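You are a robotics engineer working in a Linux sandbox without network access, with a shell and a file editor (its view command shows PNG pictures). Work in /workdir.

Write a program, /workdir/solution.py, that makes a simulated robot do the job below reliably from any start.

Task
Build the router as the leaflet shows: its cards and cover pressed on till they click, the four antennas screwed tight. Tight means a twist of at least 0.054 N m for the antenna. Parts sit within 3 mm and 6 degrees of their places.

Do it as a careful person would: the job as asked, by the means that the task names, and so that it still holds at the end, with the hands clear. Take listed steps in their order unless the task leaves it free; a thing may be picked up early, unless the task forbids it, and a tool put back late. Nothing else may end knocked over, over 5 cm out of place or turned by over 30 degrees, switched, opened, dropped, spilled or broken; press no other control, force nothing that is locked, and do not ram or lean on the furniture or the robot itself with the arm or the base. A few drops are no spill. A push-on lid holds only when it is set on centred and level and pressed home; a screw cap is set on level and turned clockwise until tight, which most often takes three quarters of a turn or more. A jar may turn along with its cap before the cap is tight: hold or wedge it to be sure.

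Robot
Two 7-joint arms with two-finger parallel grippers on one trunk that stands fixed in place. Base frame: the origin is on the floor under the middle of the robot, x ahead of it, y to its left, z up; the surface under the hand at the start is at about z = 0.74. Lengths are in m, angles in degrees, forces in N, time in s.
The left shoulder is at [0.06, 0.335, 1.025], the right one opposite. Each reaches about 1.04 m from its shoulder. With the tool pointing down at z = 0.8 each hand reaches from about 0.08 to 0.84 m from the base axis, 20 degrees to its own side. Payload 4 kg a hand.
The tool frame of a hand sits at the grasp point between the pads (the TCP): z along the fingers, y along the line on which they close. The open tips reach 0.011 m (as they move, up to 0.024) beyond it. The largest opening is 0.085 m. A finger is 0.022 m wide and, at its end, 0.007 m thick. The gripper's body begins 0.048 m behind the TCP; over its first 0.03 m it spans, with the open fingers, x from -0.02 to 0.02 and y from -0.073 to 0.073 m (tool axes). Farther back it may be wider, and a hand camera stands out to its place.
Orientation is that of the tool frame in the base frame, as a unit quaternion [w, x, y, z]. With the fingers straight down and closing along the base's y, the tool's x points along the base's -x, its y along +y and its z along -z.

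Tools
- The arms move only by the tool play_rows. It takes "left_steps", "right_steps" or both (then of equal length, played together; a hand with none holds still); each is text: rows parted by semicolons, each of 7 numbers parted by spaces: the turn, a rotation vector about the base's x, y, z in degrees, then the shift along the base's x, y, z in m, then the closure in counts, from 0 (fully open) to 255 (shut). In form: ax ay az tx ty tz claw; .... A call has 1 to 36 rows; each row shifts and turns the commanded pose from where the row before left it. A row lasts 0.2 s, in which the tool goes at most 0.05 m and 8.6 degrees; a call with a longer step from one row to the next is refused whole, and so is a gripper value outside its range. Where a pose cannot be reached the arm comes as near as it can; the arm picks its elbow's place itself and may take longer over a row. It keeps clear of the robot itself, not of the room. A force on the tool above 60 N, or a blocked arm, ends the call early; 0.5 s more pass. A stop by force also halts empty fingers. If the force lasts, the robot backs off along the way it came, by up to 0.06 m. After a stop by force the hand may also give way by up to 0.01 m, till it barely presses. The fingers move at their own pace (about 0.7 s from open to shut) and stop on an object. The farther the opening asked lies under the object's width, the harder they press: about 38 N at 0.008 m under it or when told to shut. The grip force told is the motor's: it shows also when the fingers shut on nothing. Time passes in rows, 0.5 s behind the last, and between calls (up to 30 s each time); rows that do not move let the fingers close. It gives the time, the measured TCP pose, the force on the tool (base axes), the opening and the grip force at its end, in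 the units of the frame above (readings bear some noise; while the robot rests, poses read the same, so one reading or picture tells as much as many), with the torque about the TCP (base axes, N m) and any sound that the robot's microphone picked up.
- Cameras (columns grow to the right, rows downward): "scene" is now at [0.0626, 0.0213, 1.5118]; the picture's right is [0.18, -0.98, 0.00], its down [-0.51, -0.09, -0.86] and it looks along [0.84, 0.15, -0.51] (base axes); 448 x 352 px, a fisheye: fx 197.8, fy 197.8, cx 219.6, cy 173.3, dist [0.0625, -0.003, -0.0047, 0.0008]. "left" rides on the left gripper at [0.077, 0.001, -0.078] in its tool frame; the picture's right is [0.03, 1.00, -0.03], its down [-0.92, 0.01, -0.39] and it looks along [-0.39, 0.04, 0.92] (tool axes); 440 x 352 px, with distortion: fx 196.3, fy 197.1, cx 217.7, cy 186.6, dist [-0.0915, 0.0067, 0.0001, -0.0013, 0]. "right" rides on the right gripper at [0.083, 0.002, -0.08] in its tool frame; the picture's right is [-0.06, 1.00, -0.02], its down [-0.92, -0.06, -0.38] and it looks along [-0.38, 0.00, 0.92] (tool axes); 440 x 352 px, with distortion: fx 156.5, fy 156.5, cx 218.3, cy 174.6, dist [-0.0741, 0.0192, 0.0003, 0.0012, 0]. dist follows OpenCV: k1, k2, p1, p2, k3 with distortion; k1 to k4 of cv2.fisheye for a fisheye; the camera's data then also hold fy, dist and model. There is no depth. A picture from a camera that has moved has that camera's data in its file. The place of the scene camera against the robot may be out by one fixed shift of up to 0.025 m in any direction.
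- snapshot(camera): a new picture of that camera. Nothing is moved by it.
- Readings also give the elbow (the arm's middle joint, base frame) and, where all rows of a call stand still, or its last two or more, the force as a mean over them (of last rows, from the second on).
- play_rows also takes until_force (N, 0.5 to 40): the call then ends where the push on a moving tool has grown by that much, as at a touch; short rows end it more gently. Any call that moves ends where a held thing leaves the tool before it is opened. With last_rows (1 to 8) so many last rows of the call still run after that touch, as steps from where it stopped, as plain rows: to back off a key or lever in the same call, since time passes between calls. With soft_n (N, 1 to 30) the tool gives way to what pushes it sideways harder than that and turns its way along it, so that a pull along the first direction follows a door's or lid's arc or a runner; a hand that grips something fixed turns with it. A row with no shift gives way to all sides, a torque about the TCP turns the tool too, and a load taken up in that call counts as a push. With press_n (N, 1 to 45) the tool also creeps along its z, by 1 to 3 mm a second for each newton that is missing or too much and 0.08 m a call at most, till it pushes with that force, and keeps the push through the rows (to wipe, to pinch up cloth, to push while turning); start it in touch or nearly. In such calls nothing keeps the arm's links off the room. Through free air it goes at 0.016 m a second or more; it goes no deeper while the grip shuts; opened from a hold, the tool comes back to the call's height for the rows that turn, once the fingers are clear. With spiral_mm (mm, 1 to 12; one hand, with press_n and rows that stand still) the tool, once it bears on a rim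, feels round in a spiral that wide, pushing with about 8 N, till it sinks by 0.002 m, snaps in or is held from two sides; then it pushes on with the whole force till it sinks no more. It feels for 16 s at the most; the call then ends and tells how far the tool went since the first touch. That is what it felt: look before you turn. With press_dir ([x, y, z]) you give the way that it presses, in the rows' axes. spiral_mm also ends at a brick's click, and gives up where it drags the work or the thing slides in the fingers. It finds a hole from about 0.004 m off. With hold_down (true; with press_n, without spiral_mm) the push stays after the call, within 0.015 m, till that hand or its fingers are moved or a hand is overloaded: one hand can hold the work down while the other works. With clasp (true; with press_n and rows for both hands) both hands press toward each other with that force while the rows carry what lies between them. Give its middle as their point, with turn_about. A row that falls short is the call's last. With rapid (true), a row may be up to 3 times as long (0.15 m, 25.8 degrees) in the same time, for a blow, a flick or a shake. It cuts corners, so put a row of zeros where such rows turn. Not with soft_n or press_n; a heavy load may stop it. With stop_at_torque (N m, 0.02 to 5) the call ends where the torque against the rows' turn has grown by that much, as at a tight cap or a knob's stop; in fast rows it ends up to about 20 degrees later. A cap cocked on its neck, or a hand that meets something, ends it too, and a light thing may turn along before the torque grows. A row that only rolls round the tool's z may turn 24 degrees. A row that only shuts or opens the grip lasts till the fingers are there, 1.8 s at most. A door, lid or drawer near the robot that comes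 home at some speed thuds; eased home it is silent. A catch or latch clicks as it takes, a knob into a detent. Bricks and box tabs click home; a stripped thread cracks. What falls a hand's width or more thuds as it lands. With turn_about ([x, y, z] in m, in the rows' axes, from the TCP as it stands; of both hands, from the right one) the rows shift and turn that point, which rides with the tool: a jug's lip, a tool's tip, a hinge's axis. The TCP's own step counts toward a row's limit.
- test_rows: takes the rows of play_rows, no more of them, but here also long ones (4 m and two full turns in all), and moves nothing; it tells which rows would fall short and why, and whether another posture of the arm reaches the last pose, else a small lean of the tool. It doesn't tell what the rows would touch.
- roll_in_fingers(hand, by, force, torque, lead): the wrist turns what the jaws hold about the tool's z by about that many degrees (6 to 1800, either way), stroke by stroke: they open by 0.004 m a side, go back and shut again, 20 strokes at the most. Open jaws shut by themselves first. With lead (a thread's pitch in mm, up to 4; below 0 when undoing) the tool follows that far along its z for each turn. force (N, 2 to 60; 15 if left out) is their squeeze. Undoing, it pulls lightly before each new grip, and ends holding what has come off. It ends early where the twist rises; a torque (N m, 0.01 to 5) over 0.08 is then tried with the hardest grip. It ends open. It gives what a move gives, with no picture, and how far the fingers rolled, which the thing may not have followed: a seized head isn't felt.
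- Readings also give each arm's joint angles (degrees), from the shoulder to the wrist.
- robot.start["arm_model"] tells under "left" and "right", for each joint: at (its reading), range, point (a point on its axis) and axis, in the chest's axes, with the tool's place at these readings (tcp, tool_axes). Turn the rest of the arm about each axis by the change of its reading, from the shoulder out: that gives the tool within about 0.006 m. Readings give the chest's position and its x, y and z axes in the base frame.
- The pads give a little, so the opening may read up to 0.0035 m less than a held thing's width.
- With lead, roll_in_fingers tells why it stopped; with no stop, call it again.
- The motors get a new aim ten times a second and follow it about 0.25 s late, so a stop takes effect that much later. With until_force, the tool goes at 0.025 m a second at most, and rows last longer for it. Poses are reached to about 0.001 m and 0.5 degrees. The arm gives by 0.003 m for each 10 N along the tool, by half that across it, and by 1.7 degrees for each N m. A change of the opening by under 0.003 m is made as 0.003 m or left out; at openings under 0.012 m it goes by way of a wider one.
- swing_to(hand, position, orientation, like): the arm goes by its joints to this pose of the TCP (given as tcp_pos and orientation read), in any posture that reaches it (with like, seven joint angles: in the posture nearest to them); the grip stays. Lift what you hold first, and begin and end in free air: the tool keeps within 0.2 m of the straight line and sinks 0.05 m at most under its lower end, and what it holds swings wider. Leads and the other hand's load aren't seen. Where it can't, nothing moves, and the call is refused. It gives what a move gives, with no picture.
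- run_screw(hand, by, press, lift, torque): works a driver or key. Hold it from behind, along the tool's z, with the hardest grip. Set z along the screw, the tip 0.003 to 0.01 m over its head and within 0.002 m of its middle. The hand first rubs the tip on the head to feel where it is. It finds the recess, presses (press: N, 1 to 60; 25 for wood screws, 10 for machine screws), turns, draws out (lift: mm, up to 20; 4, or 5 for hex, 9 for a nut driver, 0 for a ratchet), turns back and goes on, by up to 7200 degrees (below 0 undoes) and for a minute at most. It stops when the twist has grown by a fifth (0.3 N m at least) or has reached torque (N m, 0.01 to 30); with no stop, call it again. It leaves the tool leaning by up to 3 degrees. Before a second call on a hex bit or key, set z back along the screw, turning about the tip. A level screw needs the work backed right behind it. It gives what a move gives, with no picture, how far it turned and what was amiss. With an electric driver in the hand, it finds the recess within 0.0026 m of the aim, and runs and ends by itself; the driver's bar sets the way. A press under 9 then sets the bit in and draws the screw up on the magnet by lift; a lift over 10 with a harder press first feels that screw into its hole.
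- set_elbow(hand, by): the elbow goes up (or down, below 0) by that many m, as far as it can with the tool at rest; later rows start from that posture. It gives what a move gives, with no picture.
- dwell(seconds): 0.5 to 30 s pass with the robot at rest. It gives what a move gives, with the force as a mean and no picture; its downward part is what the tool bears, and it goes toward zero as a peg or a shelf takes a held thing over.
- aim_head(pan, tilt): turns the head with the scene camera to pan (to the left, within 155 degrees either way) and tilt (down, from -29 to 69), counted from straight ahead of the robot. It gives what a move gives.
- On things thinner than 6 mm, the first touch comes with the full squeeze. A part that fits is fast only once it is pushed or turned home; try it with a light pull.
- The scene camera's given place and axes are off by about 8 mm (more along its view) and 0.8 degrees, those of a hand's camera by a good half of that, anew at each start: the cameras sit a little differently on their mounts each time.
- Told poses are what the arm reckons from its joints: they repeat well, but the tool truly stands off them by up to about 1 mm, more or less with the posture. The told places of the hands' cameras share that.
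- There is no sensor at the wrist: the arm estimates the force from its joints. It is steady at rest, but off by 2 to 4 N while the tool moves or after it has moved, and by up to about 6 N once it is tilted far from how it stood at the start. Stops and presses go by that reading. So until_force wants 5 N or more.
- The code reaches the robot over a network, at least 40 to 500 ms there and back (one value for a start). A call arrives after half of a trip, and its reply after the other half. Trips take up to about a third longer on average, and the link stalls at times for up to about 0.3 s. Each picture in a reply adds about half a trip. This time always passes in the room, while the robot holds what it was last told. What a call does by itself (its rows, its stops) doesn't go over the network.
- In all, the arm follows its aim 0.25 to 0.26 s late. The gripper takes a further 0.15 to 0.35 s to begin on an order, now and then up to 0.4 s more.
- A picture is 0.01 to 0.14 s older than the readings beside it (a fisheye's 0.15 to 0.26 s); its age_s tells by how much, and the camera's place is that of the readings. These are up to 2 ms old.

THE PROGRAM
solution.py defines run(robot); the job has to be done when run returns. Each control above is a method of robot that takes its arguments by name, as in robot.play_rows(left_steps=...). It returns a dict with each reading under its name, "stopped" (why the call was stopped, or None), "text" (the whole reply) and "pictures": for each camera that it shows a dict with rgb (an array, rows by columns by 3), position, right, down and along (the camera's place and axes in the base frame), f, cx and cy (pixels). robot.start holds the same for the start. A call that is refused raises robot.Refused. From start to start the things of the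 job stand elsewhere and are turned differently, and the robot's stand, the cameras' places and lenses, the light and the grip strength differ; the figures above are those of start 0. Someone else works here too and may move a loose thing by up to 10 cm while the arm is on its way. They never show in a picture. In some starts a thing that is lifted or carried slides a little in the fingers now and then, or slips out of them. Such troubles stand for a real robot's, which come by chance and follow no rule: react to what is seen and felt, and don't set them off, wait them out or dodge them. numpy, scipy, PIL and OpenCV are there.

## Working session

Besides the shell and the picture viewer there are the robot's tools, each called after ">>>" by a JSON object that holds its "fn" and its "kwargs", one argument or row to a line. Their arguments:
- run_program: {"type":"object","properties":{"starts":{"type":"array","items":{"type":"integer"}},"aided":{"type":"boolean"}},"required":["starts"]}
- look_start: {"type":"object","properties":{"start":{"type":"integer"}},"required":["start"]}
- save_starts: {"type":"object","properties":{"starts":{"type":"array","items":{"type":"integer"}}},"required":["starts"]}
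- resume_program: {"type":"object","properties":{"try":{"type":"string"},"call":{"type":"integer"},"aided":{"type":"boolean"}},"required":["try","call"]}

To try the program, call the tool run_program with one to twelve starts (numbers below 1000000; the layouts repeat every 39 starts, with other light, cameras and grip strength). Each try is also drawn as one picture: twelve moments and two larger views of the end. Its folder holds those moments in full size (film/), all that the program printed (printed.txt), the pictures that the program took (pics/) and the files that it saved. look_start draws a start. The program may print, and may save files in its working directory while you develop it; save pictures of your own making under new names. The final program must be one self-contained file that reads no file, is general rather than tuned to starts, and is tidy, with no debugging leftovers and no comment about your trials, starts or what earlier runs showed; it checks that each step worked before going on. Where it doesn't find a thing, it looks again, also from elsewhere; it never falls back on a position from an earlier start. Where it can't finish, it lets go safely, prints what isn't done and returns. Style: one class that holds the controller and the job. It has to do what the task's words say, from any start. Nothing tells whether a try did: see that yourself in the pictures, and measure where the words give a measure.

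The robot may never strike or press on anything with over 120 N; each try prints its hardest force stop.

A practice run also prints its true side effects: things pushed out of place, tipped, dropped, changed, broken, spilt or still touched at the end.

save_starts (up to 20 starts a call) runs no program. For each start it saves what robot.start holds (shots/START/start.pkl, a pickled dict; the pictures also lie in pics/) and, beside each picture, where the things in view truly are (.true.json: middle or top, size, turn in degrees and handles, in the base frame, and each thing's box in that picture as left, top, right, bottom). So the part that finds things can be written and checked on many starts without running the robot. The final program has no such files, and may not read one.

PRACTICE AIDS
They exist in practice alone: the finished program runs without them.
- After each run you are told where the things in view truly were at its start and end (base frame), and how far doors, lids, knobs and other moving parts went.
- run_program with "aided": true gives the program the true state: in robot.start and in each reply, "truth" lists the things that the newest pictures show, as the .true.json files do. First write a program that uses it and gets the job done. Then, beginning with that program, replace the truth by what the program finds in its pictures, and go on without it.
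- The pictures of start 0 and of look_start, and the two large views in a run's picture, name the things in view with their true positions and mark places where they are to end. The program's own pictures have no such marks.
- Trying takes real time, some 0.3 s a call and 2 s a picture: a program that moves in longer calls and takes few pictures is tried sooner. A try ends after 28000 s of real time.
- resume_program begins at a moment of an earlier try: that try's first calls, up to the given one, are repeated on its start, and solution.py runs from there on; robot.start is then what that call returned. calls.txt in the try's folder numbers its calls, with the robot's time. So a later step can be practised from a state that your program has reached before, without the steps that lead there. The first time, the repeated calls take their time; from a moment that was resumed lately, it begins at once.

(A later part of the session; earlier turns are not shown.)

```bash
cd /workdir && cat src/a_geo.py src/b_shapes.py
```

```text
"""Builds the router that the leaflet shows. Lengths are in mm, angles in degrees, forces in N."""
import functools
import itertools
import math
from types import SimpleNamespace as Record

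import cv2
import numpy as np
from numpy.linalg import inv, norm
from scipy.sparse import csr_matrix
from scipy.spatial.transform import Rotation


# ---------------------------------------------------------------- geometry

def frame(shift=(0, 0, 0), turn=(0, 0, 0)):
    """A pose as a 4 x 4 matrix, from a position and a rotation vector."""
    pose = np.eye(4)
    pose[:3, :3] = cv2.Rodrigues(np.radians(np.array(turn, float)))[0]
    pose[:3, 3] = shift
    return pose


def spin(angle):
    return frame(turn=(0, 0, angle))


def nod(angle):
    return frame(turn=(0, angle, 0))


def raised(pose, height):
    return frame((0, 0, height)) @ pose


def placed(pose, position):
    return frame(position - pose[:3, 3]) @ pose


def twist(pose):
    """Position and rotation vector of a pose, as six numbers."""
    return np.r_[pose[:3, 3], Rotation.from_matrix(pose[:3, :3]).as_rotvec(degrees=True)]


def step_between(start, end):
    """Shift and turn from one pose to another, in the base's axes."""
    return np.r_[end[:3, 3] - start[:3, 3], twist(end @ inv(start))[3:]]


def carry(pose, points):
    return np.asarray(points, float) @ pose[:3, :3].T + pose[:3, 3]


def heading(vector):
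    return math.degrees(math.atan2(vector[1], vector[0]))


def tilt(pose):
    return math.degrees(math.acos(np.clip(pose[2, 2], -1, 1)))


def bend(start, end):
    """The shortest rotation that takes one unit vector to another, as a rotation vector."""
    axis = np.cross(start, end)
    return axis / (norm(axis) + 1e-12) * math.degrees(math.atan2(norm(axis), np.dot(start, end)))


def grounded(pose, size):
    """The pose of a part of some size that is turned about so and rests on a face, with its middle over the origin."""
    axis = np.abs(pose[2, :3]).argmax()
    pose = frame(turn=bend(pose[:3, axis] * np.sign(pose[2, axis]), UP)) @ pose
    return placed(pose, (size[axis] * UP - size[2] * pose[:3, 2]) / 2)


def rising(tool):
    """The steepest way up along which a hand's pads slide past what is between them."""
    way = UP - tool[:3, 1] * tool[2, 1]
    return way / norm(way)


def fingertip(opening):
    """How far the fingertips reach beyond the TCP."""
    return math.sqrt(57.15 ** 2 - (opening / 2 - 5.1) ** 2) - 33


HANDS = {"right": -1, "left": 1}
UP = np.array([0.0, 0.0, 1.0])
DOWN = nod(180)
WIDE = 85.0
GIVE = 0.3  # mm that the arm yields to each N along the tool
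CUBE = np.array(list(itertools.product((-1, 1), repeat=3)))


def block(*spans):
    """A box from its spans in x, y and z, as the matrix that takes the cube of +-1 to it."""
    box = np.diag([*np.ptp(spans, axis=1) / 2, 1])
    box[:3, 3] = np.mean(spans, axis=1)
    return box


def gaps(ours, theirs, enough=15.0):
    """How far each of our boxes stays from the nearest of theirs, up to `enough`; below 0 where they overlap."""
    nearest = np.full(ours.shape[:-2], float(enough))
    ours, theirs = ours.reshape(-1, 4, 4)[:, :3], theirs.reshape(-1, 4, 4)[:, :3]
    extents = np.abs(ours[:, None, :, :3]).sum(3) + np.abs(theirs[..., :3]).sum(2)
    one, other = np.nonzero((np.abs(ours[:, None, :, 3] - theirs[..., 3]) - extents).max(2) < enough)
    halves = np.concatenate([ours[one, :, :3], theirs[other, :, :3]], axis=2)
    edges = halves.swapaxes(1, 2)
    axes = np.concatenate([edges, np.cross(edges[:, :3, None], edges[:, None, 3:]).reshape(-1, 9, 3)], axis=1) + 1e-9
    axes /= norm(axes, axis=2, keepdims=True)
    apart = np.abs(axes @ (ours[one] - theirs[other])[..., 3:])[..., 0] - np.abs(axes @ halves).sum(2)
    np.minimum.at(nearest.reshape(-1), one, apart.max(1))
    return nearest


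def beyond(box, points):
    """For each of a box's six faces, whether all the points lie outside it, or nearly."""
    half = norm(box[:3, :3], axis=0)
    local = carry(inv(box), points) * half
    return np.r_[local.min(0), -local.max(0)] > np.tile(half, 2) - 4.5


def may_hide(box, other, eye):
    """Whether a box may stand between an eye and another box."""
    return not ((beyond(other, carry(box, CUBE)) & ~beyond(other, [eye])).any()
                or beyond(box, [*carry(other, CUBE), eye]).any())


@functools.cache
def gripper(opening):
    """The hand as boxes in the tool's frame: pads, their slanting backs, knuckles, body, wrist and camera."""
    tip = frame((0, opening / 2, fingertip(opening)))
    finger = [block((-11, 11), (0, 7.3), (-38, 0)), frame((0, 7.3, 0), (24, 0, 0)) @ block((-9, 9), (-7, 0), (-44, 0)),
              block((-14, 14), (-1, 25), (-62, -40))]
    return np.array([np.diag([1, side, 1, 1]) @ tip @ box for box in finger for side in (-1, 1)]
                    + [block((-20, 20), (-74, 74), (-80, tip[2, 3] - 59)),
                       block((-42, 42), (-45, 45), (-330, -78)), block((40, 102), (-23, 23), (-108, -70))])


# ---------------------------------------------------------------- shapes

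def oblong(width, depth, x=0, y=0):
    return np.array([[-width, -depth], [width, -depth], [width, depth], [-width, depth]]) / 2 + (x, y)


def circle(width, x=0, y=0):
    angles = np.radians(np.arange(0, 360, 30))
    return np.c_[np.cos(angles), np.sin(angles)] * width * 0.51 + (x, y)


def notched(width, depth, notch, x=0, y=0):
    ring = oblong(width, depth, x, y)
    return np.r_[ring[:2], ring[2] - [(0, notch), (notch, notch), (notch, 0)], ring[3:]]


def solid(*layers):
    """A drawable shape from upright prisms: (foot, top, the top's patch, the walls' patch, outlines).

    A patch is an area of one colour, named by that colour; walls that face different ways are patches of their own.
    """
    faces = []
    for foot, top, lid, wall, rings in layers:
        for ring in rings if wall else ():
            for a, b in zip(ring, np.roll(ring, -1, 0)):
                normal = np.array([b[1] - a[1], a[0] - b[0], 0]) / norm(b - a)
                way = round(heading(normal) / 90) % 4 if len(ring) < 12 else 0
                faces.append(([np.array([[*a, foot], [*b, foot], [*b, top], [*a, top]])], normal, f"{wall} {way}"))
        if wall and foot == layers[0][0]:
            faces.append(([np.c_[ring, np.zeros(len(ring))] for ring in rings], -UP, f"{wall} under"))
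        if lid:
            faces.append(([np.c_[ring, np.full(len(ring), top)] for ring in rings], UP, lid))
    outlines, normals, patches = zip(*faces)
    names = list(dict.fromkeys(("ground",) + patches))
    counter = itertools.count()
    rings = [[np.array([next(counter) for _ in ring]) for ring in face] for face in outlines]
    middles = np.array([face[0].mean(0) for face in outlines])
    return Record(points=np.vstack(sum(outlines, [])), rings=rings, first=[face[0][0] for face in rings],
                  normal=np.array(normals), middle=middles, level=(middles * normals).sum(1), names=names,
                  heights=np.array([face[0][[0, -1], 2] for face in outlines]),
                  patch=np.array([names.index(name) for name in patches]))


def painted(height, *patterns):
    return [(height, height, patch, None, rings) for patch, *rings in patterns]


def card_shape(colour, length):
    return solid((0, 3, colour + " base", colour, [oblong(30, length)]),
                 (3, 9, "white", "steel", [oblong(29.4, length - 0.6)]),
                 *painted(9, (colour, oblong(23.4, length - 8.6)), ("white stripe", oblong(18.5, length / 5 - 0.2))))


def sink_shape(colour, width, height, fins):
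    return solid((0, 3.5, colour + " shaded", colour + " base", [oblong(width, width)]),
                 (3.5, height, colour, colour, [oblong(1.4, width - 0.3, x) for x in np.linspace(-1, 1, fins) * (width / 2 - 0.7)]))


def board_shape():
    pads, rims = [], []
    for patch, (width, depth, x, y) in SOCKETS.items():
        pads.append((patch, oblong(width + 1.1, depth + 1.1, x, y)))
        rims += [oblong(width + 4.1, depth + 4.1, x, y), pads[-1][1][::-1]]
    can = [oblong(21.7, 29.7, -14, -21)]
    return solid((0, 2, "green", "green", [notched(181, 102, 12)]), *painted(2.3, *pads),
                 (2.3, 5.4, "black", "black", rims), (2.3, 5.4, None, "steel", can), (5.4, 16, "white", "steel", can))


def shell_shape():
    outline = oblong(248, 158.6)
    pockets = [notched(183, 104.3, 12, *BAY), oblong(38.5, 69.3, *BATTERY_POCKET), oblong(57.5, 11.4, *GUIDE_SLOT)]
    corner = np.array([(0, 0), (0, -17.5), (6.5, -17.5), (6.5, 6.5), (-17.5, 6.5), (-17.5, 0)]) + (125.5, 80.5)
    clamps = [(corner * (x, y))[::x * y] for x in (-1, 1) for y in (-1, 1)]
    return solid((0, 11.5, "black", "black", clamps), (0, 11.5, None, "white", [outline]),
                 (11.5, DECK, None, "white", [outline]),
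                 *painted(FLOOR, ("white floor", *pockets[:2]), ("steel slot", pockets[2])),
                 (FLOOR, DECK, None, "white pocket", [ring[::-1] for ring in pockets]),
                 *painted(DECK, ("white", outline, *pockets)),
                 (DECK, LIP, "white lip", "white lip", [oblong(242, 128, 0, -12.2), oblong(238, 124, 0, -12.2)[::-1]]),
                 (DECK, 25.2, "yellow", "yellow", [circle(5, *stud) for stud in STUDS]))


def shell_blocks():
    decks = [((-124, 124), (47, 80)), ((-124, 124), (-80, -57.3)), ((-124, -115.8), (-80, 80)), ((67.2, 124), (-80, 80))]
    lips = [((-121, 121), (y, y + 2)) for y in (-76.2, 49.8)] + [((x, x + 2), (-76, 52)) for x in (-121, 119)]
    return [((-132, 132), (-87, 87), (0, 11.5)), ((-96, 96), (65, 70.5), (DECK, 25.2)),
            *[(*deck, (0, DECK)) for deck in decks], *[(*lip, (DECK, LIP)) for lip in lips]]


def kind(shape, size, base, seats, depth, lows, repeat=180, blocks=None, fixing=None, sway=(12, 12, 8)):
    """A kind of part. Its `seats` lie in the frame of its `base`, `depth` under their rims, and it looks the same
    every `repeat` degrees. The fingers take it by the last of its `blocks`, down to one of `lows` above its foot.
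    `fixing` is how it is made fast, and `sway` how far it may be turned about its axes from a first guess."""
    whole = (-size[0] / 2, size[0] / 2), (-size[1] / 2, size[1] / 2), (0, size[2])
    return Record(shape=shape, size=np.array(size, float), box=block(*whole), base=base, seats=seats, depth=depth, lows=lows,
                  repeat=repeat, blocks=np.array([block(*spans) for spans in blocks or [whole]]), fixing=fixing, sway=sway)


def socketed(shape, height, patches, lows, **options):
    return kind(shape, (*SOCKETS[patches[0]][:2], height), "main board",
                [(*SOCKETS[patch][2:], 2) for patch in patches], 3.4, lows, **options)


def grips(sort, scale, turning):
    """Ways to hold a kind of part, as poses of the tool in its frame; `turning` adds those that can turn it over."""
    found = []
    for turn in range(0, sort.repeat, 90):
        handle = (spin(-turn) @ sort.blocks[-1])[:3] * scale
        half, middle = np.abs(handle[:, :3]).sum(1), handle[:, 3]
        tips = []
        for lean, low, aside in itertools.product(range(-30, 51, 10), sort.lows, (0, -0.45, 0.45) if half[0] > 9 else (0,)):
            sine, cosine = nod(lean)[[0, 2], 2]
            tip = np.array([aside * min(half[0], 24) - 12 * sine * cosine, 0, low * scale + 11 * abs(sine) - middle[2]])
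            if aside * lean >= 0:
                tips.append((lean, tip, (lean / (14 if lean > 0 else 8)) ** 2 + (low - sort.lows[0]) / 2 + 8 * abs(aside)))
        for lean, bite in itertools.product((45, -45, 60, 75, 90, -90, 135, -135, 180), (8, 4)) if turning else ():
            way = nod(lean)[:3, 2].round(6)
            tips.append((lean, np.sign(way) * np.maximum(1.5 + 11 * np.abs(way[::-1]) - half, half - bite),
                         14 - bite / 2 + abs(lean) / 15))
        for lean, tip, cost in tips:
            tool = spin(turn) @ frame(middle + tip) @ nod(lean) @ DOWN @ frame(-UP * fingertip(2 * half[1]))
            found.append(Record(tool=tool, width=2 * half[1], cost=cost + half[1] / 12))
    return found


FIXED = 0.01
FLOOR, DECK, LIP = 9.8, 17.8, 23.0
BAY, BATTERY_POCKET, GUIDE_SLOT = (-24.3, -5.1), (95.3, -5.9), (-24.3, -66.8)
STUDS = [(x, 67.7) for x in (93, 31, -31, -93)]
SOCKETS = {"blue": (30, 42, -63.8, 25.9), "red": (30, 36, -17.8, 25.9), "yellow": (30, 30, 28.1, 25.9),
           "steel back": (22, 22, 70.1, 18.9), "steel front": (22, 22, 26.1, -26), "steel wide": (36, 36, -61.9, -26),
           "grey": (30, 30, 69.1, -27)}
VENTS = [oblong(2.2, 32, x, y) for x in np.linspace(-109.1, 109.1, 32) for y in (-36, 36)]
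KINDS = {
    "shell": kind(shell_shape(), (250, 160, LIP), None, [], 0, [], repeat=360, blocks=shell_blocks()),
    "main board": kind(board_shape(), (181, 102, 16), "shell", [(*BAY, FLOOR + 0.5)], 7.5, [7], repeat=360,
                       blocks=[((-90.5, 90.5), (-51, 51), (0, 5.4)), ((-25, -3), (-36, -6), (2, 16))]),
    "battery": kind(solid((2.5, 17, "purple edge", "purple", [oblong(35.8, 66.4)]),
                          *painted(19.2, ("purple", oblong(31, 61.5)), ("white", oblong(22.2, 40.2)), ("black", oblong(22.2, 6)))),
                    (37, 68, 19), "shell", [(*BATTERY_POCKET, FLOOR)], 8, [9.5, 13.7], fixing="push"),
    "blue card": socketed(card_shape("blue", 42), 9, ["blue"], [4.2], fixing="click"),
    "red card": socketed(card_shape("red", 36), 9, ["red"], [4.2], fixing="click"),
    "yellow card": socketed(card_shape("yellow", 30), 9, ["yellow"], [4.2], fixing="click"),
    "copper heat sink": socketed(sink_shape("copper", 36, 18, 9), 18, ["steel wide"], [9, 12]),
    "fan": socketed(solid((0, 12.1, "grey", "black", [oblong(29.4, 29.4)]), *painted(12.1, ("grey blades", circle(25))),
                          *painted(12.6, ("steel", circle(11.5)))), 12, ["grey"], [5, 6.8], repeat=90),
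    "light guide": kind(solid((0, 20, "cream", "cream", [oblong(55.8, 8.8)]),
                              *painted(20, ("lime", *[circle(4, x) for x in range(-22, 23, 11)]))),
                        (56, 9, 20), "shell", [(*GUIDE_SLOT, FLOOR + 2)], 6, [9, 12.5], fixing="push", sway=(0.3, 12, 8)),
    "small heat sink": socketed(sink_shape("steel", 22, 15, 6), 15, ["steel back", "steel front"], [7.5, 9.5]),
    "cover": kind(solid((0.5, 18.6, "grey", "grey", [oblong(247.5, 133)]), *painted(18.6, ("black", *VENTS)),
                        (18.6, 31, "grey handle", "grey handle", [oblong(124.5, 20.5)])),
                  (250, 136, 31), "shell", [(0, -12.2, DECK)], 5, [21], fixing="click",
                  blocks=[((-125, 125), (-68, 68), (0, 19)), ((-62, 62), (-10.3, 10.3), (19, 31))]),
    "antenna": kind(solid((0, 20, "black 0", "black", [circle(12.2)]), (20, 137.3, "black 0", "black", [circle(11.2)]),
                          (137.3, 140, "black 0", "black", [circle(7.5)])),
                    (13, 13, 140), "shell", [(*stud, DECK + 3) for stud in STUDS], 5, [116], repeat=15,
                    fixing="screw", sway=(3, 3, FIXED),
                    blocks=[((-6.5, 6.5), (-6.5, 6.5), (0, 105)), ((-6, 6), (-6, 6), (105, 140))]),
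}
BENCH = np.array([block((-900, 900), (-400, 600), (-60, -8)), block((-440, 440), (-208, 132), (-60, 0)),
                  *[block((x - 4, x + 4), (-176, -107), (0, 10)) for x in (232, 341)],
                  *[block((x - 10, x + 10), (45, 65), (0, 14)) for x in (-384, -323, -262, -201)]])
LEAFLET = frame((0, 125, 0), (55, 0, 0)) @ block((-330, 330), (0, 320), (-200, 0))
UNSEEN = block((-560, -150), (-210, 170), (0, 145))
SPOTS = list(itertools.product(range(-510, 511, 170), (-130, 100)))
FACES = [np.eye(4), nod(90), frame(turn=(90, 0, 0)), DOWN]
SHADED = ("shaded", "0", "1", "2", "3")
COLOURS = {"ground": (0, 0, 0), "white": (1, 1, 1.03), "steel": (0.85, 0.85, 0.88), "grey": (0.33, 0.32, 0.34),
           "black": (0.17, 0.17, 0.18), "cream": (1.02, 1.02, 0.92), "lime": (0.45, 0.8, 0.45), "green": (0.25, 0.52, 0.28),
           "blue": (0.22, 0.5, 0.95), "red": (0.95, 0.2, 0.17), "yellow": (1.05, 0.88, 0.25), "purple": (0.5, 0.37, 0.72),
           "copper": (0.85, 0.43, 0.17)}
```

```bash
cd /workdir && sed -n 283,435p src/e_class.py
```

```text
        return 0.7 ** sunk * 0.85 ** ghosts * 0.9 ** (gaps(boxes, self.mat @ LEAFLET).min() < -25)

    def refine(self, part, guess, views):
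        """The pose near a guess that matches the views best, after how much they resemble the part there.

        Outside its seat a part is taken to lie flat, unless the views speak clearly against it or something is in the way.
        """
        sort, sights, seated = part.sort, self.sights(part, guess, views), self.near_seat(part, guess, 8)
        hazes = (1.1, 0.5) if seated or part.name == "cover" else (2.2, 1.1, 0.5)
        loose = fit(sort.shape, guess, self.scale, sights, (8, 8, 6, *sort.sway), hazes).pose
        found = [(resemblance(sort.shape, loose, self.scale, sights), loose, 0.03)]
        for seed in (loose, guess):
            flat = self.resting(part, seed)
            upright = np.abs(flat[2, :3]).round()
            spread = np.r_[3 * (1 - upright), np.minimum(3 * upright, sort.sway)] + FIXED
            flat = fit(sort.shape, flat, self.scale, sights, spread, hazes[-2:]).pose
            agrees = norm(self.top(part, loose) - self.top(part, flat), axis=1).max() < 1.7
            free = not seated and gaps(raised(flat, 2) @ self.zoom @ sort.blocks, self.obstacles(part)).min() > -1
            found.append((resemblance(sort.shape, flat, self.scale, sights), flat, 0.13 * (agrees or free)))
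            if agrees and found[-1][0] > 0.7:
                break
        score, pose, _ = max(found, key=lambda item: item[0] + item[2])
        return score * self.trust(part, pose), pose

    def leads(self, part, point, views, faces):
        """Rough poses, with their scores, at which views of a point may show the part on one of so many faces."""
        known = [other.pose @ self.zoom @ other.sort.box for other in self.others(part)] * (faces == 1 and not part.tries)
        clear, found = views[0].clear & 1 - shadow(views[0], known), []
        for lying in FACES[:min(faces, 2) if part.sort.repeat < 180 else faces]:
            plane = frame((*point[:2], self.mat[2, 3]))
            if part.name == "antenna" and not tilt(lying):
                found += spot_rods([(view, view.clear) for view in views[1:]], self.scale, plane, 200)
                continue
            for level in (0, 18) if part.tries else (0,):
                found += [(score - 0.15 * (norm(pose[:2, 3] - point[:2]) / 170) ** 2, pose) for score, pose in
                          scan(views[0], clear, part.sort, self.scale, raised(plane, level), 140 + part.sort.size.max() / 3, lying)]
        return found

    def pick_out(self, part, looks, faces):
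        """The best sighting of a part, as (score, pose), in sets of views given with their points."""
        def vacant(pose):
            return all(norm((self.middle(part, pose) - self.middle(twin))[:2]) > 12
                       for twin in self.others(part) if twin.name == part.name)

        leads = [(*lead, views) for point, views in looks for lead in self.leads(part, point, views, faces) if vacant(lead[1])]
        tried, found = [], [(0, None)]
        for _, guess, views in sorted(leads, key=lambda lead: -lead[0] * self.trust(part, lead[1])):
            if len(tried) < 4 + faces and all(norm(step_between(guess, other)) > 15 for other in tried):
                tried.append(guess)
                score, pose = self.refine(part, guess, views)
                found.append((score * vacant(pose), pose))
        return max(found, key=lambda item: item[0])

    def find(self, parts, spots):
        """Looks for parts at some spots of the bench, and for those that aren't there all over it."""
        tall, distance = parts[0].name == "antenna", 225 + 0.45 * parts[-1].sort.size.max()
        areas = [spots] + [[spot] for spot in sorted(SPOTS, key=lambda spot: math.dist(spot, spots[0]))]
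        for fair, area in itertools.product((0.47, 0.3), areas):
            points = carry(self.mat, [(*spot, 70 * tall) for spot in area])
            looks = [(point, self.look_round(point, distance, TALL_SIDES if tall else SIDES[:2])) for point in points]
            for (faces, good), part in itertools.product(((1, 0.7), (1, fair), (4, fair)), parts):
                if part.pose is None:
                    score, pose = self.pick_out(part, looks, faces)
                    part.pose = pose if score > good else None
            parts = [part for part in parts if part.pose is None]
            if not parts:
                return
        raise RuntimeError(f"the {parts[0].name} is nowhere to be seen")

    def locate(self, part):
        """Measures a part's pose from close by, searching for it if it isn't where it was. Gives the views."""
        for _ in range(8):
            point, tall = self.middle(part), part.name == "antenna"
            views = self.look_round(point, 130 + 0.7 * part.sort.size.max(), TALL_SIDES if tall else SIDES)
            score, pose = self.refine(part, part.pose, views)
            if score < (0.55 if self.near_seat(part, pose, 8) else 0.66):
                score, pose = max((score + 0.02, pose), self.pick_out(part, [(point, views)], 4), key=lambda item: item[0])
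            if score < 0.53 * 0.8 ** min(len(part.ghosts), 3):
                part.ghosts.append(point)
                part.pose = None
                self.find([part], [carry(inv(self.mat), point)[:2]])
                continue
            part.pose = pose
            if norm(self.middle(part) - point) < 30:
                self.check_neighbours(part, views)
                return views
        raise RuntimeError(f"the {part.name} can't be made out")

    def check_neighbours(self, part, views):
        """Notes where the loose parts around a part are now, in case they have been moved."""
        for other in self.neighbours(part, 100):
            seen = [resemblance(other.sort.shape, other.pose, self.scale, [sight]) for sight in self.sights(other, other.pose, views)]
            if 0 < max(seen) < 0.4:
                score, pose = self.pick_out(other, [(self.middle(part), views)], 1)
                other.pose = pose if score > 0.6 else other.pose

    def check_base(self, part, views):
        """Measures anew what a part is to sit on, since that has some play. Each view may move it by 1 mm at most."""
        base = self.named(part.sort.base)[0]
        spread = (1, 1, FIXED, FIXED, FIXED, 0.4)
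        seen = fit(base.sort.shape, base.pose, self.scale, self.sights(base, base.pose, views), spread, (1.1, 0.5)).pose
        step = twist(inv(base.pose) @ seen)
        step /= max(norm(step / spread) / len(views), 1)
        base.pose = base.pose @ frame(step[:3], step[3:])

    def find_shell(self):
        sort = self.shell.sort
        for point in np.array([(620, 0, 745), (560, -250, 745), (560, 220, 745), (420, 0, 745), (780, -100, 745)]):
            view = self.look(point, 415)
            view.white = np.float32(np.percentile(view.rgb[view.clear > 0], 95, axis=0))
            sights, found = [(view, view.clear)], [(0, None)]
            for (_, guess), turn in itertools.product(scan(view, view.clear, sort, self.scale, frame(point), 300)[:2], (0, 180)):
                view.white = self.shell_colour(view, guess)
                pose = fit(sort.shape, guess @ spin(turn), self.scale, sights, (10, 10, 20, FIXED, FIXED, 5), (3, 1.5, 0.5)).pose
                found.append((resemblance(sort.shape, pose, self.scale, sights), pose))
            score, pose = max(found, key=lambda item: item[0])
            if score > 0.45:
                self.mat = self.shell.pose = pose
                return
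        raise RuntimeError("the router's shell is nowhere to be seen")

    @staticmethod
    def shell_colour(view, pose):
        return np.float32(np.percentile(plan_view(view, raised(pose, DECK), 100, 60, 4, view.clear)[0], 75, axis=(0, 1)))

    def calibrate(self, hand, spread):
        """Views the shell from all round, to learn its pose and size and how the hand's camera really sits."""
        self.use(hand)
        arm, shell = self.arm, self.shell
        sides = ((280, 0, 0, 0), (230, 10, 0, 90), (220, 10, -35, 30), (200, 30, 0, 0), (220, 10, 35, -30),
                 (230, 10, 0, -90), (160, -15, 0, 0))
        views = [self.look(carry(shell.pose, UP * 20), *side) for side in sides]
        found = fit(shell.sort.shape, shell.pose, self.scale, [(view, view.clear) for view in views], spread,
                    (5, 3, 1.5, 0.5), (5, 5, 8, 0.6, 0.6, 0.6))
        self.mat = shell.pose = found.pose
        self.scale, arm.mount = found.scale, found.shifted
        for view in views:
            view.camera = view.told @ arm.mount
        whites = [self.shell_colour(view, shell.pose) for view in views[:-1]]
        arm.white = whites[0]
        arm.whiter = np.median([white / self.mat_colour(view) for white, view in zip(whites, views)], axis=0)

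    # ------------------------------------------------------------ planning

    def holds(self, part, pose, options):
        """For each grip and hand, the best way to hold a part that lies in a pose; with endless cost if there is none."""
        rooms = np.array([2, 3.5, 5.5, 8, 11])
        obstacles = self.obstacles(part)
        obstacles = obstacles[gaps(obstacles, pose @ self.zoom @ part.sort.box, 250.0) < 250]
        likes = np.array([pose @ spin(turn) for turn in range(0, 360, part.sort.repeat)])
        found = []
        for grip in options:
            best = {hand: Record(cost=math.inf) for hand in HANDS}
```

```bash
cd /workdir && cat src/c_fit.py src/d_search.py
```

```text
# ---------------------------------------------------------------- matching shapes to pictures

def camera_pose(picture):
    pose = frame(np.array(picture["position"]) * 1000)
    pose[:3, :3] = Rotation.from_matrix(np.c_[picture["right"], picture["down"], picture["along"]]).as_matrix()
    return pose


def straighten(picture):
    """A picture without its lens distortion; `told` is where the robot believes the camera to be."""
    height, width = picture["rgb"].shape[:2]
    focal, middle = picture["f"], np.array([width / 2 + 30, height / 2 + 24])
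    lens = np.array([[focal, 0, picture["cx"]], [0, picture.get("fy", focal), picture["cy"]], [0, 0, 1]])
    pinhole = np.array([[focal, 0, middle[0]], [0, focal, middle[1]], [0, 0, 1]])
    u, v = cv2.initUndistortRectifyMap(lens, np.array(picture.get("dist", [0] * 5), float), None, pinhole,
                                       (width + 60, height + 48), cv2.CV_32FC1)
    rgb = cv2.remap(picture["rgb"].astype(np.float32), u, v, cv2.INTER_CUBIC, borderMode=cv2.BORDER_REPLICATE)
    clear = ((u > 1) & (v > 1) & (u < width - 2) & (v < height - 2)).astype(np.uint8)
    told = camera_pose(picture)
    return Record(rgb=rgb, clear=clear, focal=focal, middle=middle, told=told, camera=told)


def project(view, points):
    seen = carry(inv(view.camera), points)
    return seen[..., :2] / np.maximum(seen[..., 2:], 5) * view.focal + view.middle


def plan_view(view, plane, half_width, half_depth, pitch, clear):
    """A view redrawn as a map of a plane (columns along its x, rows along its y), and where the map is valid."""
    x, y = np.meshgrid(np.arange(-half_width, half_width + pitch / 2, pitch),
                       np.arange(-half_depth, half_depth + pitch / 2, pitch))
    pixels = project(view, carry(plane, np.dstack([x, y, 0 * x]))).astype(np.float32)
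    return (cv2.remap(view.rgb, pixels, None, cv2.INTER_CUBIC, borderMode=cv2.BORDER_REPLICATE),
            cv2.remap(clear, pixels, None, cv2.INTER_NEAREST))


def shadow(view, blocks):
    """The pixels of a view that these blocks cover."""
    covered = np.zeros_like(view.clear)
    for box in blocks:
        corners = carry(box, CUBE)
        if carry(inv(view.camera), corners)[:, 2].max() > 5:
            cv2.fillConvexPoly(covered, cv2.convexHull(np.round(project(view, corners)).astype(np.int32)), 1)
    return covered


def blur(image, width):
    if width < 0.05:
        return image
    return cv2.GaussianBlur(image, (0, 0), width, borderType=cv2.BORDER_REPLICATE).reshape(image.shape)


def render(shape, seen, scale, view, softness):
    """Draws a shape whose pose in the camera's frame is `seen`: each patch's share in each pixel."""
    points = carry(seen, shape.points * scale)
    depth = np.maximum(points[:, 2], 5)
    pixels = points[:, :2] / depth[:, None] * view.focal + view.middle
    margin = int(4 * softness + 5)
    low = np.maximum(pixels.min(0).astype(int) - margin, 0)
    high = np.minimum(pixels.max(0).astype(int) + margin + 1, view.clear.shape[::-1])
    width, height = map(int, high - low)
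    if min(width, height) < 12 or depth.max() < 20:
        return None
    fine = 4 if width * height < 20000 else 3
    corners = np.round(((pixels - low + 0.5) * fine - 0.5) * 16).astype(np.int32)
    eye = inv(seen)[:3, 3] / scale
    facing = np.flatnonzero(shape.normal @ eye > shape.level)
    below = np.abs(shape.heights[facing] - eye[2]).mean(1).round(3)
    away = norm(shape.middle[facing] - eye, axis=1) * (shape.normal[facing, 2] == 0)
    order = facing[np.lexsort((facing, -away, -below))]
    rank = np.zeros((height * fine, width * fine), np.uint8)
    for number, face in enumerate(order, 1):
        cv2.fillPoly(rank, [corners[ring] for ring in shape.rings[face]], number, cv2.LINE_8, 4)
    patches, codes = np.unique(np.r_[0, shape.patch[order]], return_inverse=True)
    code = cv2.LUT(rank, np.resize(codes, 256).astype(np.uint8))
    share = np.stack([blur(cv2.resize(cv2.compare(code, k, cv2.CMP_EQ), (width, height), interpolation=cv2.INTER_AREA)
                           .astype(np.float32) / 255, softness) for k in range(len(patches))])
    return Record(window=np.s_[low[1]:high[1], low[0]:high[0]], fine=fine, depth=depth, order=order, rank=rank,
                  patches=patches, code=code, share=share, focal=view.focal * fine,
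                  middle=(view.middle - low + 0.5) * fine - 0.5)


def colour_in(share, rgb, usable, softness):
    """The colour of each patch that best explains a picture, and its gentle changes from place to place."""
    weights, flat = (share * usable).reshape(len(share), -1), rgb.reshape(-1, 3)
    area = weights.sum(1)
    mean = (weights @ flat + 1e-3 * flat.mean(0)) / (area[:, None] + 1e-3)
    ridge = 0.02 * area + 0.3
    tones = np.linalg.solve(weights @ weights.T + np.diag(ridge), weights @ flat + ridge[:, None] * mean)
    tones = np.clip(tones, 0, 270).astype(np.float32)
    rest = np.dstack([rgb - np.tensordot(share, tones, (0, 0)), np.ones_like(usable)])
    shades = np.empty(share.shape + (3,), np.float32)
    shades[:] = tones[:, None, None]
    for k, patch in enumerate(share):
        power, reach, floor = (16, 1.0, 0.003) if k == 0 else (4, 1.6, 0.03)
        pure = cv2.pow(patch * (patch > 0.1), power) * usable
        if pure.sum() > 15:
            local = cv2.resize(rest * pure[..., None], None, fx=1 / 3, fy=1 / 3, interpolation=cv2.INTER_AREA)
            local = blur(local, (1 + softness) / 2 * reach)
            shades[k] += cv2.resize(local[..., :3] / (local[..., 3:] + floor), usable.shape[::-1])
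    return tones, area, shades


def edge_rates(shape, seen, scale, drawn, shades):
    """How a drawing's colours change with the shape's shift, turn and size; last, how much edge a pixel holds."""
    code, fine = drawn.code, drawn.fine
    upright, level = np.argwhere(code[:, 1:] != code[:, :-1]), np.argwhere(code[1:] != code[:-1])
    here, there = np.r_[upright, level], np.r_[upright + (0, 1), level + (1, 0)]
    row, column = (here // fine).T
    jump = shades[code[tuple(here.T)], row, column] - shades[code[tuple(there.T)], row, column]
    face = drawn.order[np.maximum(drawn.rank[tuple(here.T)], drawn.rank[tuple(there.T)]).astype(int) - 1]
    ray = np.c_[((here + there)[:, ::-1] / 2 - drawn.middle) / drawn.focal, np.ones(len(here))]
    normal = shape.normal[face] @ seen[:3, :3].T
    depth = (shape.level[face] * scale + normal @ seen[:3, 3]) / np.minimum((normal * ray).sum(1), -1e-4)
    depth = np.clip(depth, np.minimum.reduceat(drawn.depth, shape.first)[face],
                    np.maximum.reduceat(drawn.depth, shape.first)[face])
    spot = carry(inv(seen), ray * depth[:, None])
    across = (there - here)[:, ::-1]
    push = (np.c_[across, -(across * ray[:, :2]).sum(1)] * (drawn.focal / fine ** 2 / depth)[:, None]) @ seen[:3, :3]
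    rate = np.c_[push, np.radians(np.cross(spot, push)), (spot * push).sum(1) / 100]
    rates = np.c_[(jump[:, :, None] * rate[:, None]).reshape(-1, 21), np.full(len(here), 1 / fine)]
    height, width = drawn.share.shape[1:]
    gather = csr_matrix((np.ones(len(here), np.float32), (row * width + column, np.arange(len(here)))),
                        (width * height, len(here)))
    return (gather @ rates.astype(np.float32)).reshape(height, width, 22)


def compare(view, clear, shape, seen, scale, haze):
    """Sets a drawing of the shape against a view: what is left unexplained, and the way to a better pose."""
    softness = math.hypot(0.6, haze)
    drawn = render(shape, seen, scale, view, softness)
    if drawn is None:
        return None
    rgb = blur(view.rgb[drawn.window], haze)
    usable = (blur(clear[drawn.window].astype(np.float32), softness) > 0.97).astype(np.float32)
    if (usable * (1 - drawn.share[0])).sum() < 20:
        return None
    tones, area, shades = colour_in(drawn.share, rgb, usable, softness)
    rest = rgb - np.einsum("kyx,kyxc->yxc", drawn.share, shades)
    rates = blur(edge_rates(shape, seen, scale, drawn, shades), softness)
    near = (rates[..., 21] > 0.01) & (usable > 0)
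    if near.sum() < 20:
        return None
    slopes = rates[near][:, :21].reshape(-1, 7)
    error = blur((rest * rest).sum(2), 0.8)[near]
    noise = np.median(error) + 6
    weighted = slopes * np.repeat(1 / (noise + error / 6) / 4 / (1 + softness ** 2), 3)[:, None]
    return Record(firmness=(weighted.T @ slopes).astype(float), pull=(weighted.T @ rest[near].ravel()).astype(float),
                  drawn=drawn, tones=tones, area=area, rgb=rgb, rest=rest, usable=usable, shades=shades, edges=rates[..., 21])


def fit(shape, pose, scale, sights, spread, hazes, camera_spread=(1e-4,) * 6, guess=None):
    """Moves a shape till its drawings match the views; `sights` pairs each view with its usable pixels.

    `spread` says how far the pose (in its own axes) and the scale (percent) may be off, `camera_spread`
    the same for the camera on its bracket. The pictures are blurred by each of `hazes` in turn.
    """
    first_pose, first_scale, shifted = pose, scale, np.eye(4)
    pose = pose if guess is None else guess
    prior = 1 / np.r_[spread, [1e-4] * (7 - len(spread)), camera_spread] ** 2
    wobble = np.r_[[0.1] * 3, [0.03] * 3, 0.1] ** 2
    for haze in hazes:
        for _ in range(6):
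            firmness = np.diag(prior)
            pull = -prior * np.r_[twist(inv(first_pose) @ pose), 100 * math.log(scale / first_scale), twist(shifted)]
            matches = []
            for view, clear in sights:
                eye = inv(pose) @ view.camera @ shifted
                match = compare(view, clear, shape, inv(eye), scale, haze)
                if match:
                    link = np.eye(7, 13)
                    link[:3, 7:10] = link[3:6, 10:] = -eye[:3, :3]
                    link[:3, 10:] = -np.radians(np.cross(eye[:3, 3], eye[:3, :3].T).T)
                    eased = link.T @ inv(np.eye(7) + match.firmness * wobble)
                    firmness += eased @ match.firmness @ link
                    pull += eased @ match.pull
                    matches.append(match)
            step = np.linalg.solve(firmness, pull) * 1.2
            pose, shifted = pose @ frame(step[:3], step[3:6]), shifted @ frame(step[7:10], step[10:])
            scale *= math.exp(step[6] / 100)
            if np.abs(step).max() < 0.05 + 0.15 * haze:
                break
    return Record(pose=pose, scale=scale, shifted=shifted, matches=matches, doubt=np.sqrt(np.diag(inv(firmness))))


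# ---------------------------------------------------------------- searching pictures

def palette(shape, patches):
    words = [shape.names[patch].split() for patch in patches]
    return np.float32([np.multiply(COLOURS[name[0]], 0.55 if name[-1] in SHADED else 1) for name in words])


def sketch(shape, pose, scale, pitch, reach):
    """A shape as seen from far above: its colours and how much of each pixel it covers."""
    side = 2 * reach + 1
    above = Record(focal=1e4 / pitch, middle=np.array([reach, reach]), clear=np.ones((side, side)))
    drawn = render(shape, inv(frame((0, 0, 1e4), (180, 0, 0))) @ pose, scale, above, 0.7)
    colours, cover = np.zeros((side, side, 3), np.float32), np.zeros((side, side), np.float32)
    cover[drawn.window] = 1 - drawn.share[0]
    colours[drawn.window] = np.tensordot(drawn.share, palette(shape, drawn.patches), (0, 0))
    return (colours / (cover[..., None] + 1e-3))[::-1].copy(), cover[::-1].copy()


def edge_ways(picture):
    """Per pixel the way that an edge runs there (as a doubled angle), much the same for faint and strong edges."""
    slope = (cv2.Scharr(picture, -1, 1, 0) + 1j * cv2.Scharr(picture, -1, 0, 1)) / 32
    way = (slope ** 2).sum(2) / (blur((np.abs(slope) ** 2).sum(2), 1.0) + 0.06 ** 2)
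    return blur(np.dstack([way.real, way.imag]), 0.7)


def tints(picture):
    """Per pixel a vector whose direction tells the hue and, more loosely, the brightness."""
    grey = np.maximum(picture.mean(-1, keepdims=True), 0) + 0.1
    return np.concatenate([(picture + 0.1) / grey - 1, 0.3 * np.log(grey / 0.7), np.full_like(grey, 0.2)], axis=-1)


def likeness(features, pattern, weights):
    """The cosine between a weighted pattern and a map of features, for each place of the pattern's middle."""
    def slide(image, kernel):
        return cv2.filter2D(image, -1, kernel, borderType=cv2.BORDER_REPLICATE)

    common = sum(slide(features[..., k], pattern[..., k] * weights) for k in range(pattern.shape[2]))
    own = ((pattern ** 2).sum(2) * weights).sum()
    return np.maximum(common, 0) / np.sqrt(own * np.maximum(slide((features ** 2).sum(2), weights), 0.3 * own))


def peaks(score, floor, apart, most):
    """The (row, column) of the highest places of a map, some way apart."""
    score, found = score.copy(), []
    while len(found) < most and score.max() > floor:
        row, column = np.unravel_index(score.argmax(), score.shape)
        found.append((row, column))
        cv2.circle(score, (int(column), int(row)), int(apart), -1, -1)
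    return found


def scan(view, clear, sort, scale, plane, half, lying=np.eye(4)):
    """Likely poses, with their scores, of a kind of part that lies on a plane within `half` of its origin."""
    size = np.abs(lying[:3, :3]) @ sort.size * scale
    lying = grounded(lying, sort.size * scale)
    top = plane @ frame(UP * min(size[2], 18))
    pitch = max(size[:2].max() / 60, (view.camera[2, 3] - top[2, 3]) / view.focal)
    half = round(half / pitch) * pitch
    picture, valid = plan_view(view, top, half, half, pitch, clear)
    edges, hues = edge_ways(picture / view.white) * valid[..., None], tints(picture / view.white)
    turns = np.arange(0, 360 if tilt(lying) > 1 else sort.repeat, 10 if size[:2].max() < 100 else 5)
    reach = int(norm(size[:2]) / 2 / pitch) + 6
    scores = np.empty((len(turns), *valid.shape))
    for score, turn in zip(scores, turns):
        colours, cover = sketch(sort.shape, spin(turn) @ lying, scale, pitch, reach)
        outlined = edge_ways(np.dstack([(colours - 0.5) * cover[..., None], 0.4 * cover]))
        score[:] = likeness(edges, outlined, cv2.dilate(cover, np.ones((5, 5)))) * likeness(hues, tints(colours), cover ** 4)
    best = scores.max(0) * (blur(valid.astype(np.float32), size[:2].min() / pitch / 3) > 0.8)
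    return [(best[row, column], plane @ frame((column * pitch - half, row * pitch - half, 0))
             @ spin(turns[scores[:, row, column].argmax()]) @ lying)
            for row, column in peaks(best, 0.1, size[:2].max() / pitch * 0.7, 6)]


def spot_rods(sights, scale, plane, half):
    """Likely poses, with their scores, of antennas that stand on a plane: they are thin and dark in every view."""
    x, y, z = np.meshgrid(np.arange(-half, half, 2.5), np.arange(-half, half, 2.5), np.linspace(12, 134, 12) * scale)
    points = carry(plane, np.stack([x, y, z], axis=-1)).reshape(len(x), -1, 3)
    votes = []
    for view, clear in sights:
        green = blur(view.rgb[..., 1] / view.white[1], 0.7)
        side = 2 * round(view.focal / 11) + 1
        around = cv2.morphologyEx(green, cv2.MORPH_CLOSE, np.ones((side, side)))
        dark = np.where(clear, np.clip((1 - green / (around + 0.01)) * 2.2, 0, 1) * (green < 0.42), 0.4)
        pixels = project(view, points).astype(np.float32)
        votes.append(cv2.remap(dark.astype(np.float32), pixels, None, cv2.INTER_LINEAR, borderValue=0.4).reshape(x.shape))
    score = blur(np.prod(votes, axis=0).mean(2), 0.8)
    return [(score[spot], plane @ frame((x[spot][0], y[spot][0], 0))) for spot in peaks(score, 0.1, 6, 8)]


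def resemblance(shape, pose, scale, sights):
    """How much the views look like the shape in this pose, by edges (most of all inner ones) and by hues: from 0 to 1."""
    def cosine(seen, drawn, weights, floor):
        common, found, due = (((a * b).sum(2) * weights).sum() for a, b in ((seen, drawn), (seen, seen), (drawn, drawn)))
        return max(common, 1e-6) / math.sqrt(max(found, floor * due) * due + 1e-9)

    total = 0
    for view, clear in sights:
        match = compare(view, clear, shape, inv(view.camera) @ pose, scale, 0.5)
        if match:
            cover = 1 - match.drawn.share[0]
            seen = match.rgb / view.white
            drawn = np.tensordot(match.drawn.share, palette(shape, match.drawn.patches), (0, 0))
            drawn += (1 - cover[..., None]) * match.shades[0] / view.white
            weights = (cover > 0.1) + 2 * cv2.erode(np.float32(cover > 0.9), np.ones((7, 7)))
            total += (cosine(edge_ways(seen), edge_ways(drawn), match.usable * weights, 1)
                      * cosine(tints(blur(seen, 1.3)), tints(blur(drawn, 1.3)), match.usable * cover ** 4, 0))
    return total / len(sights)
```

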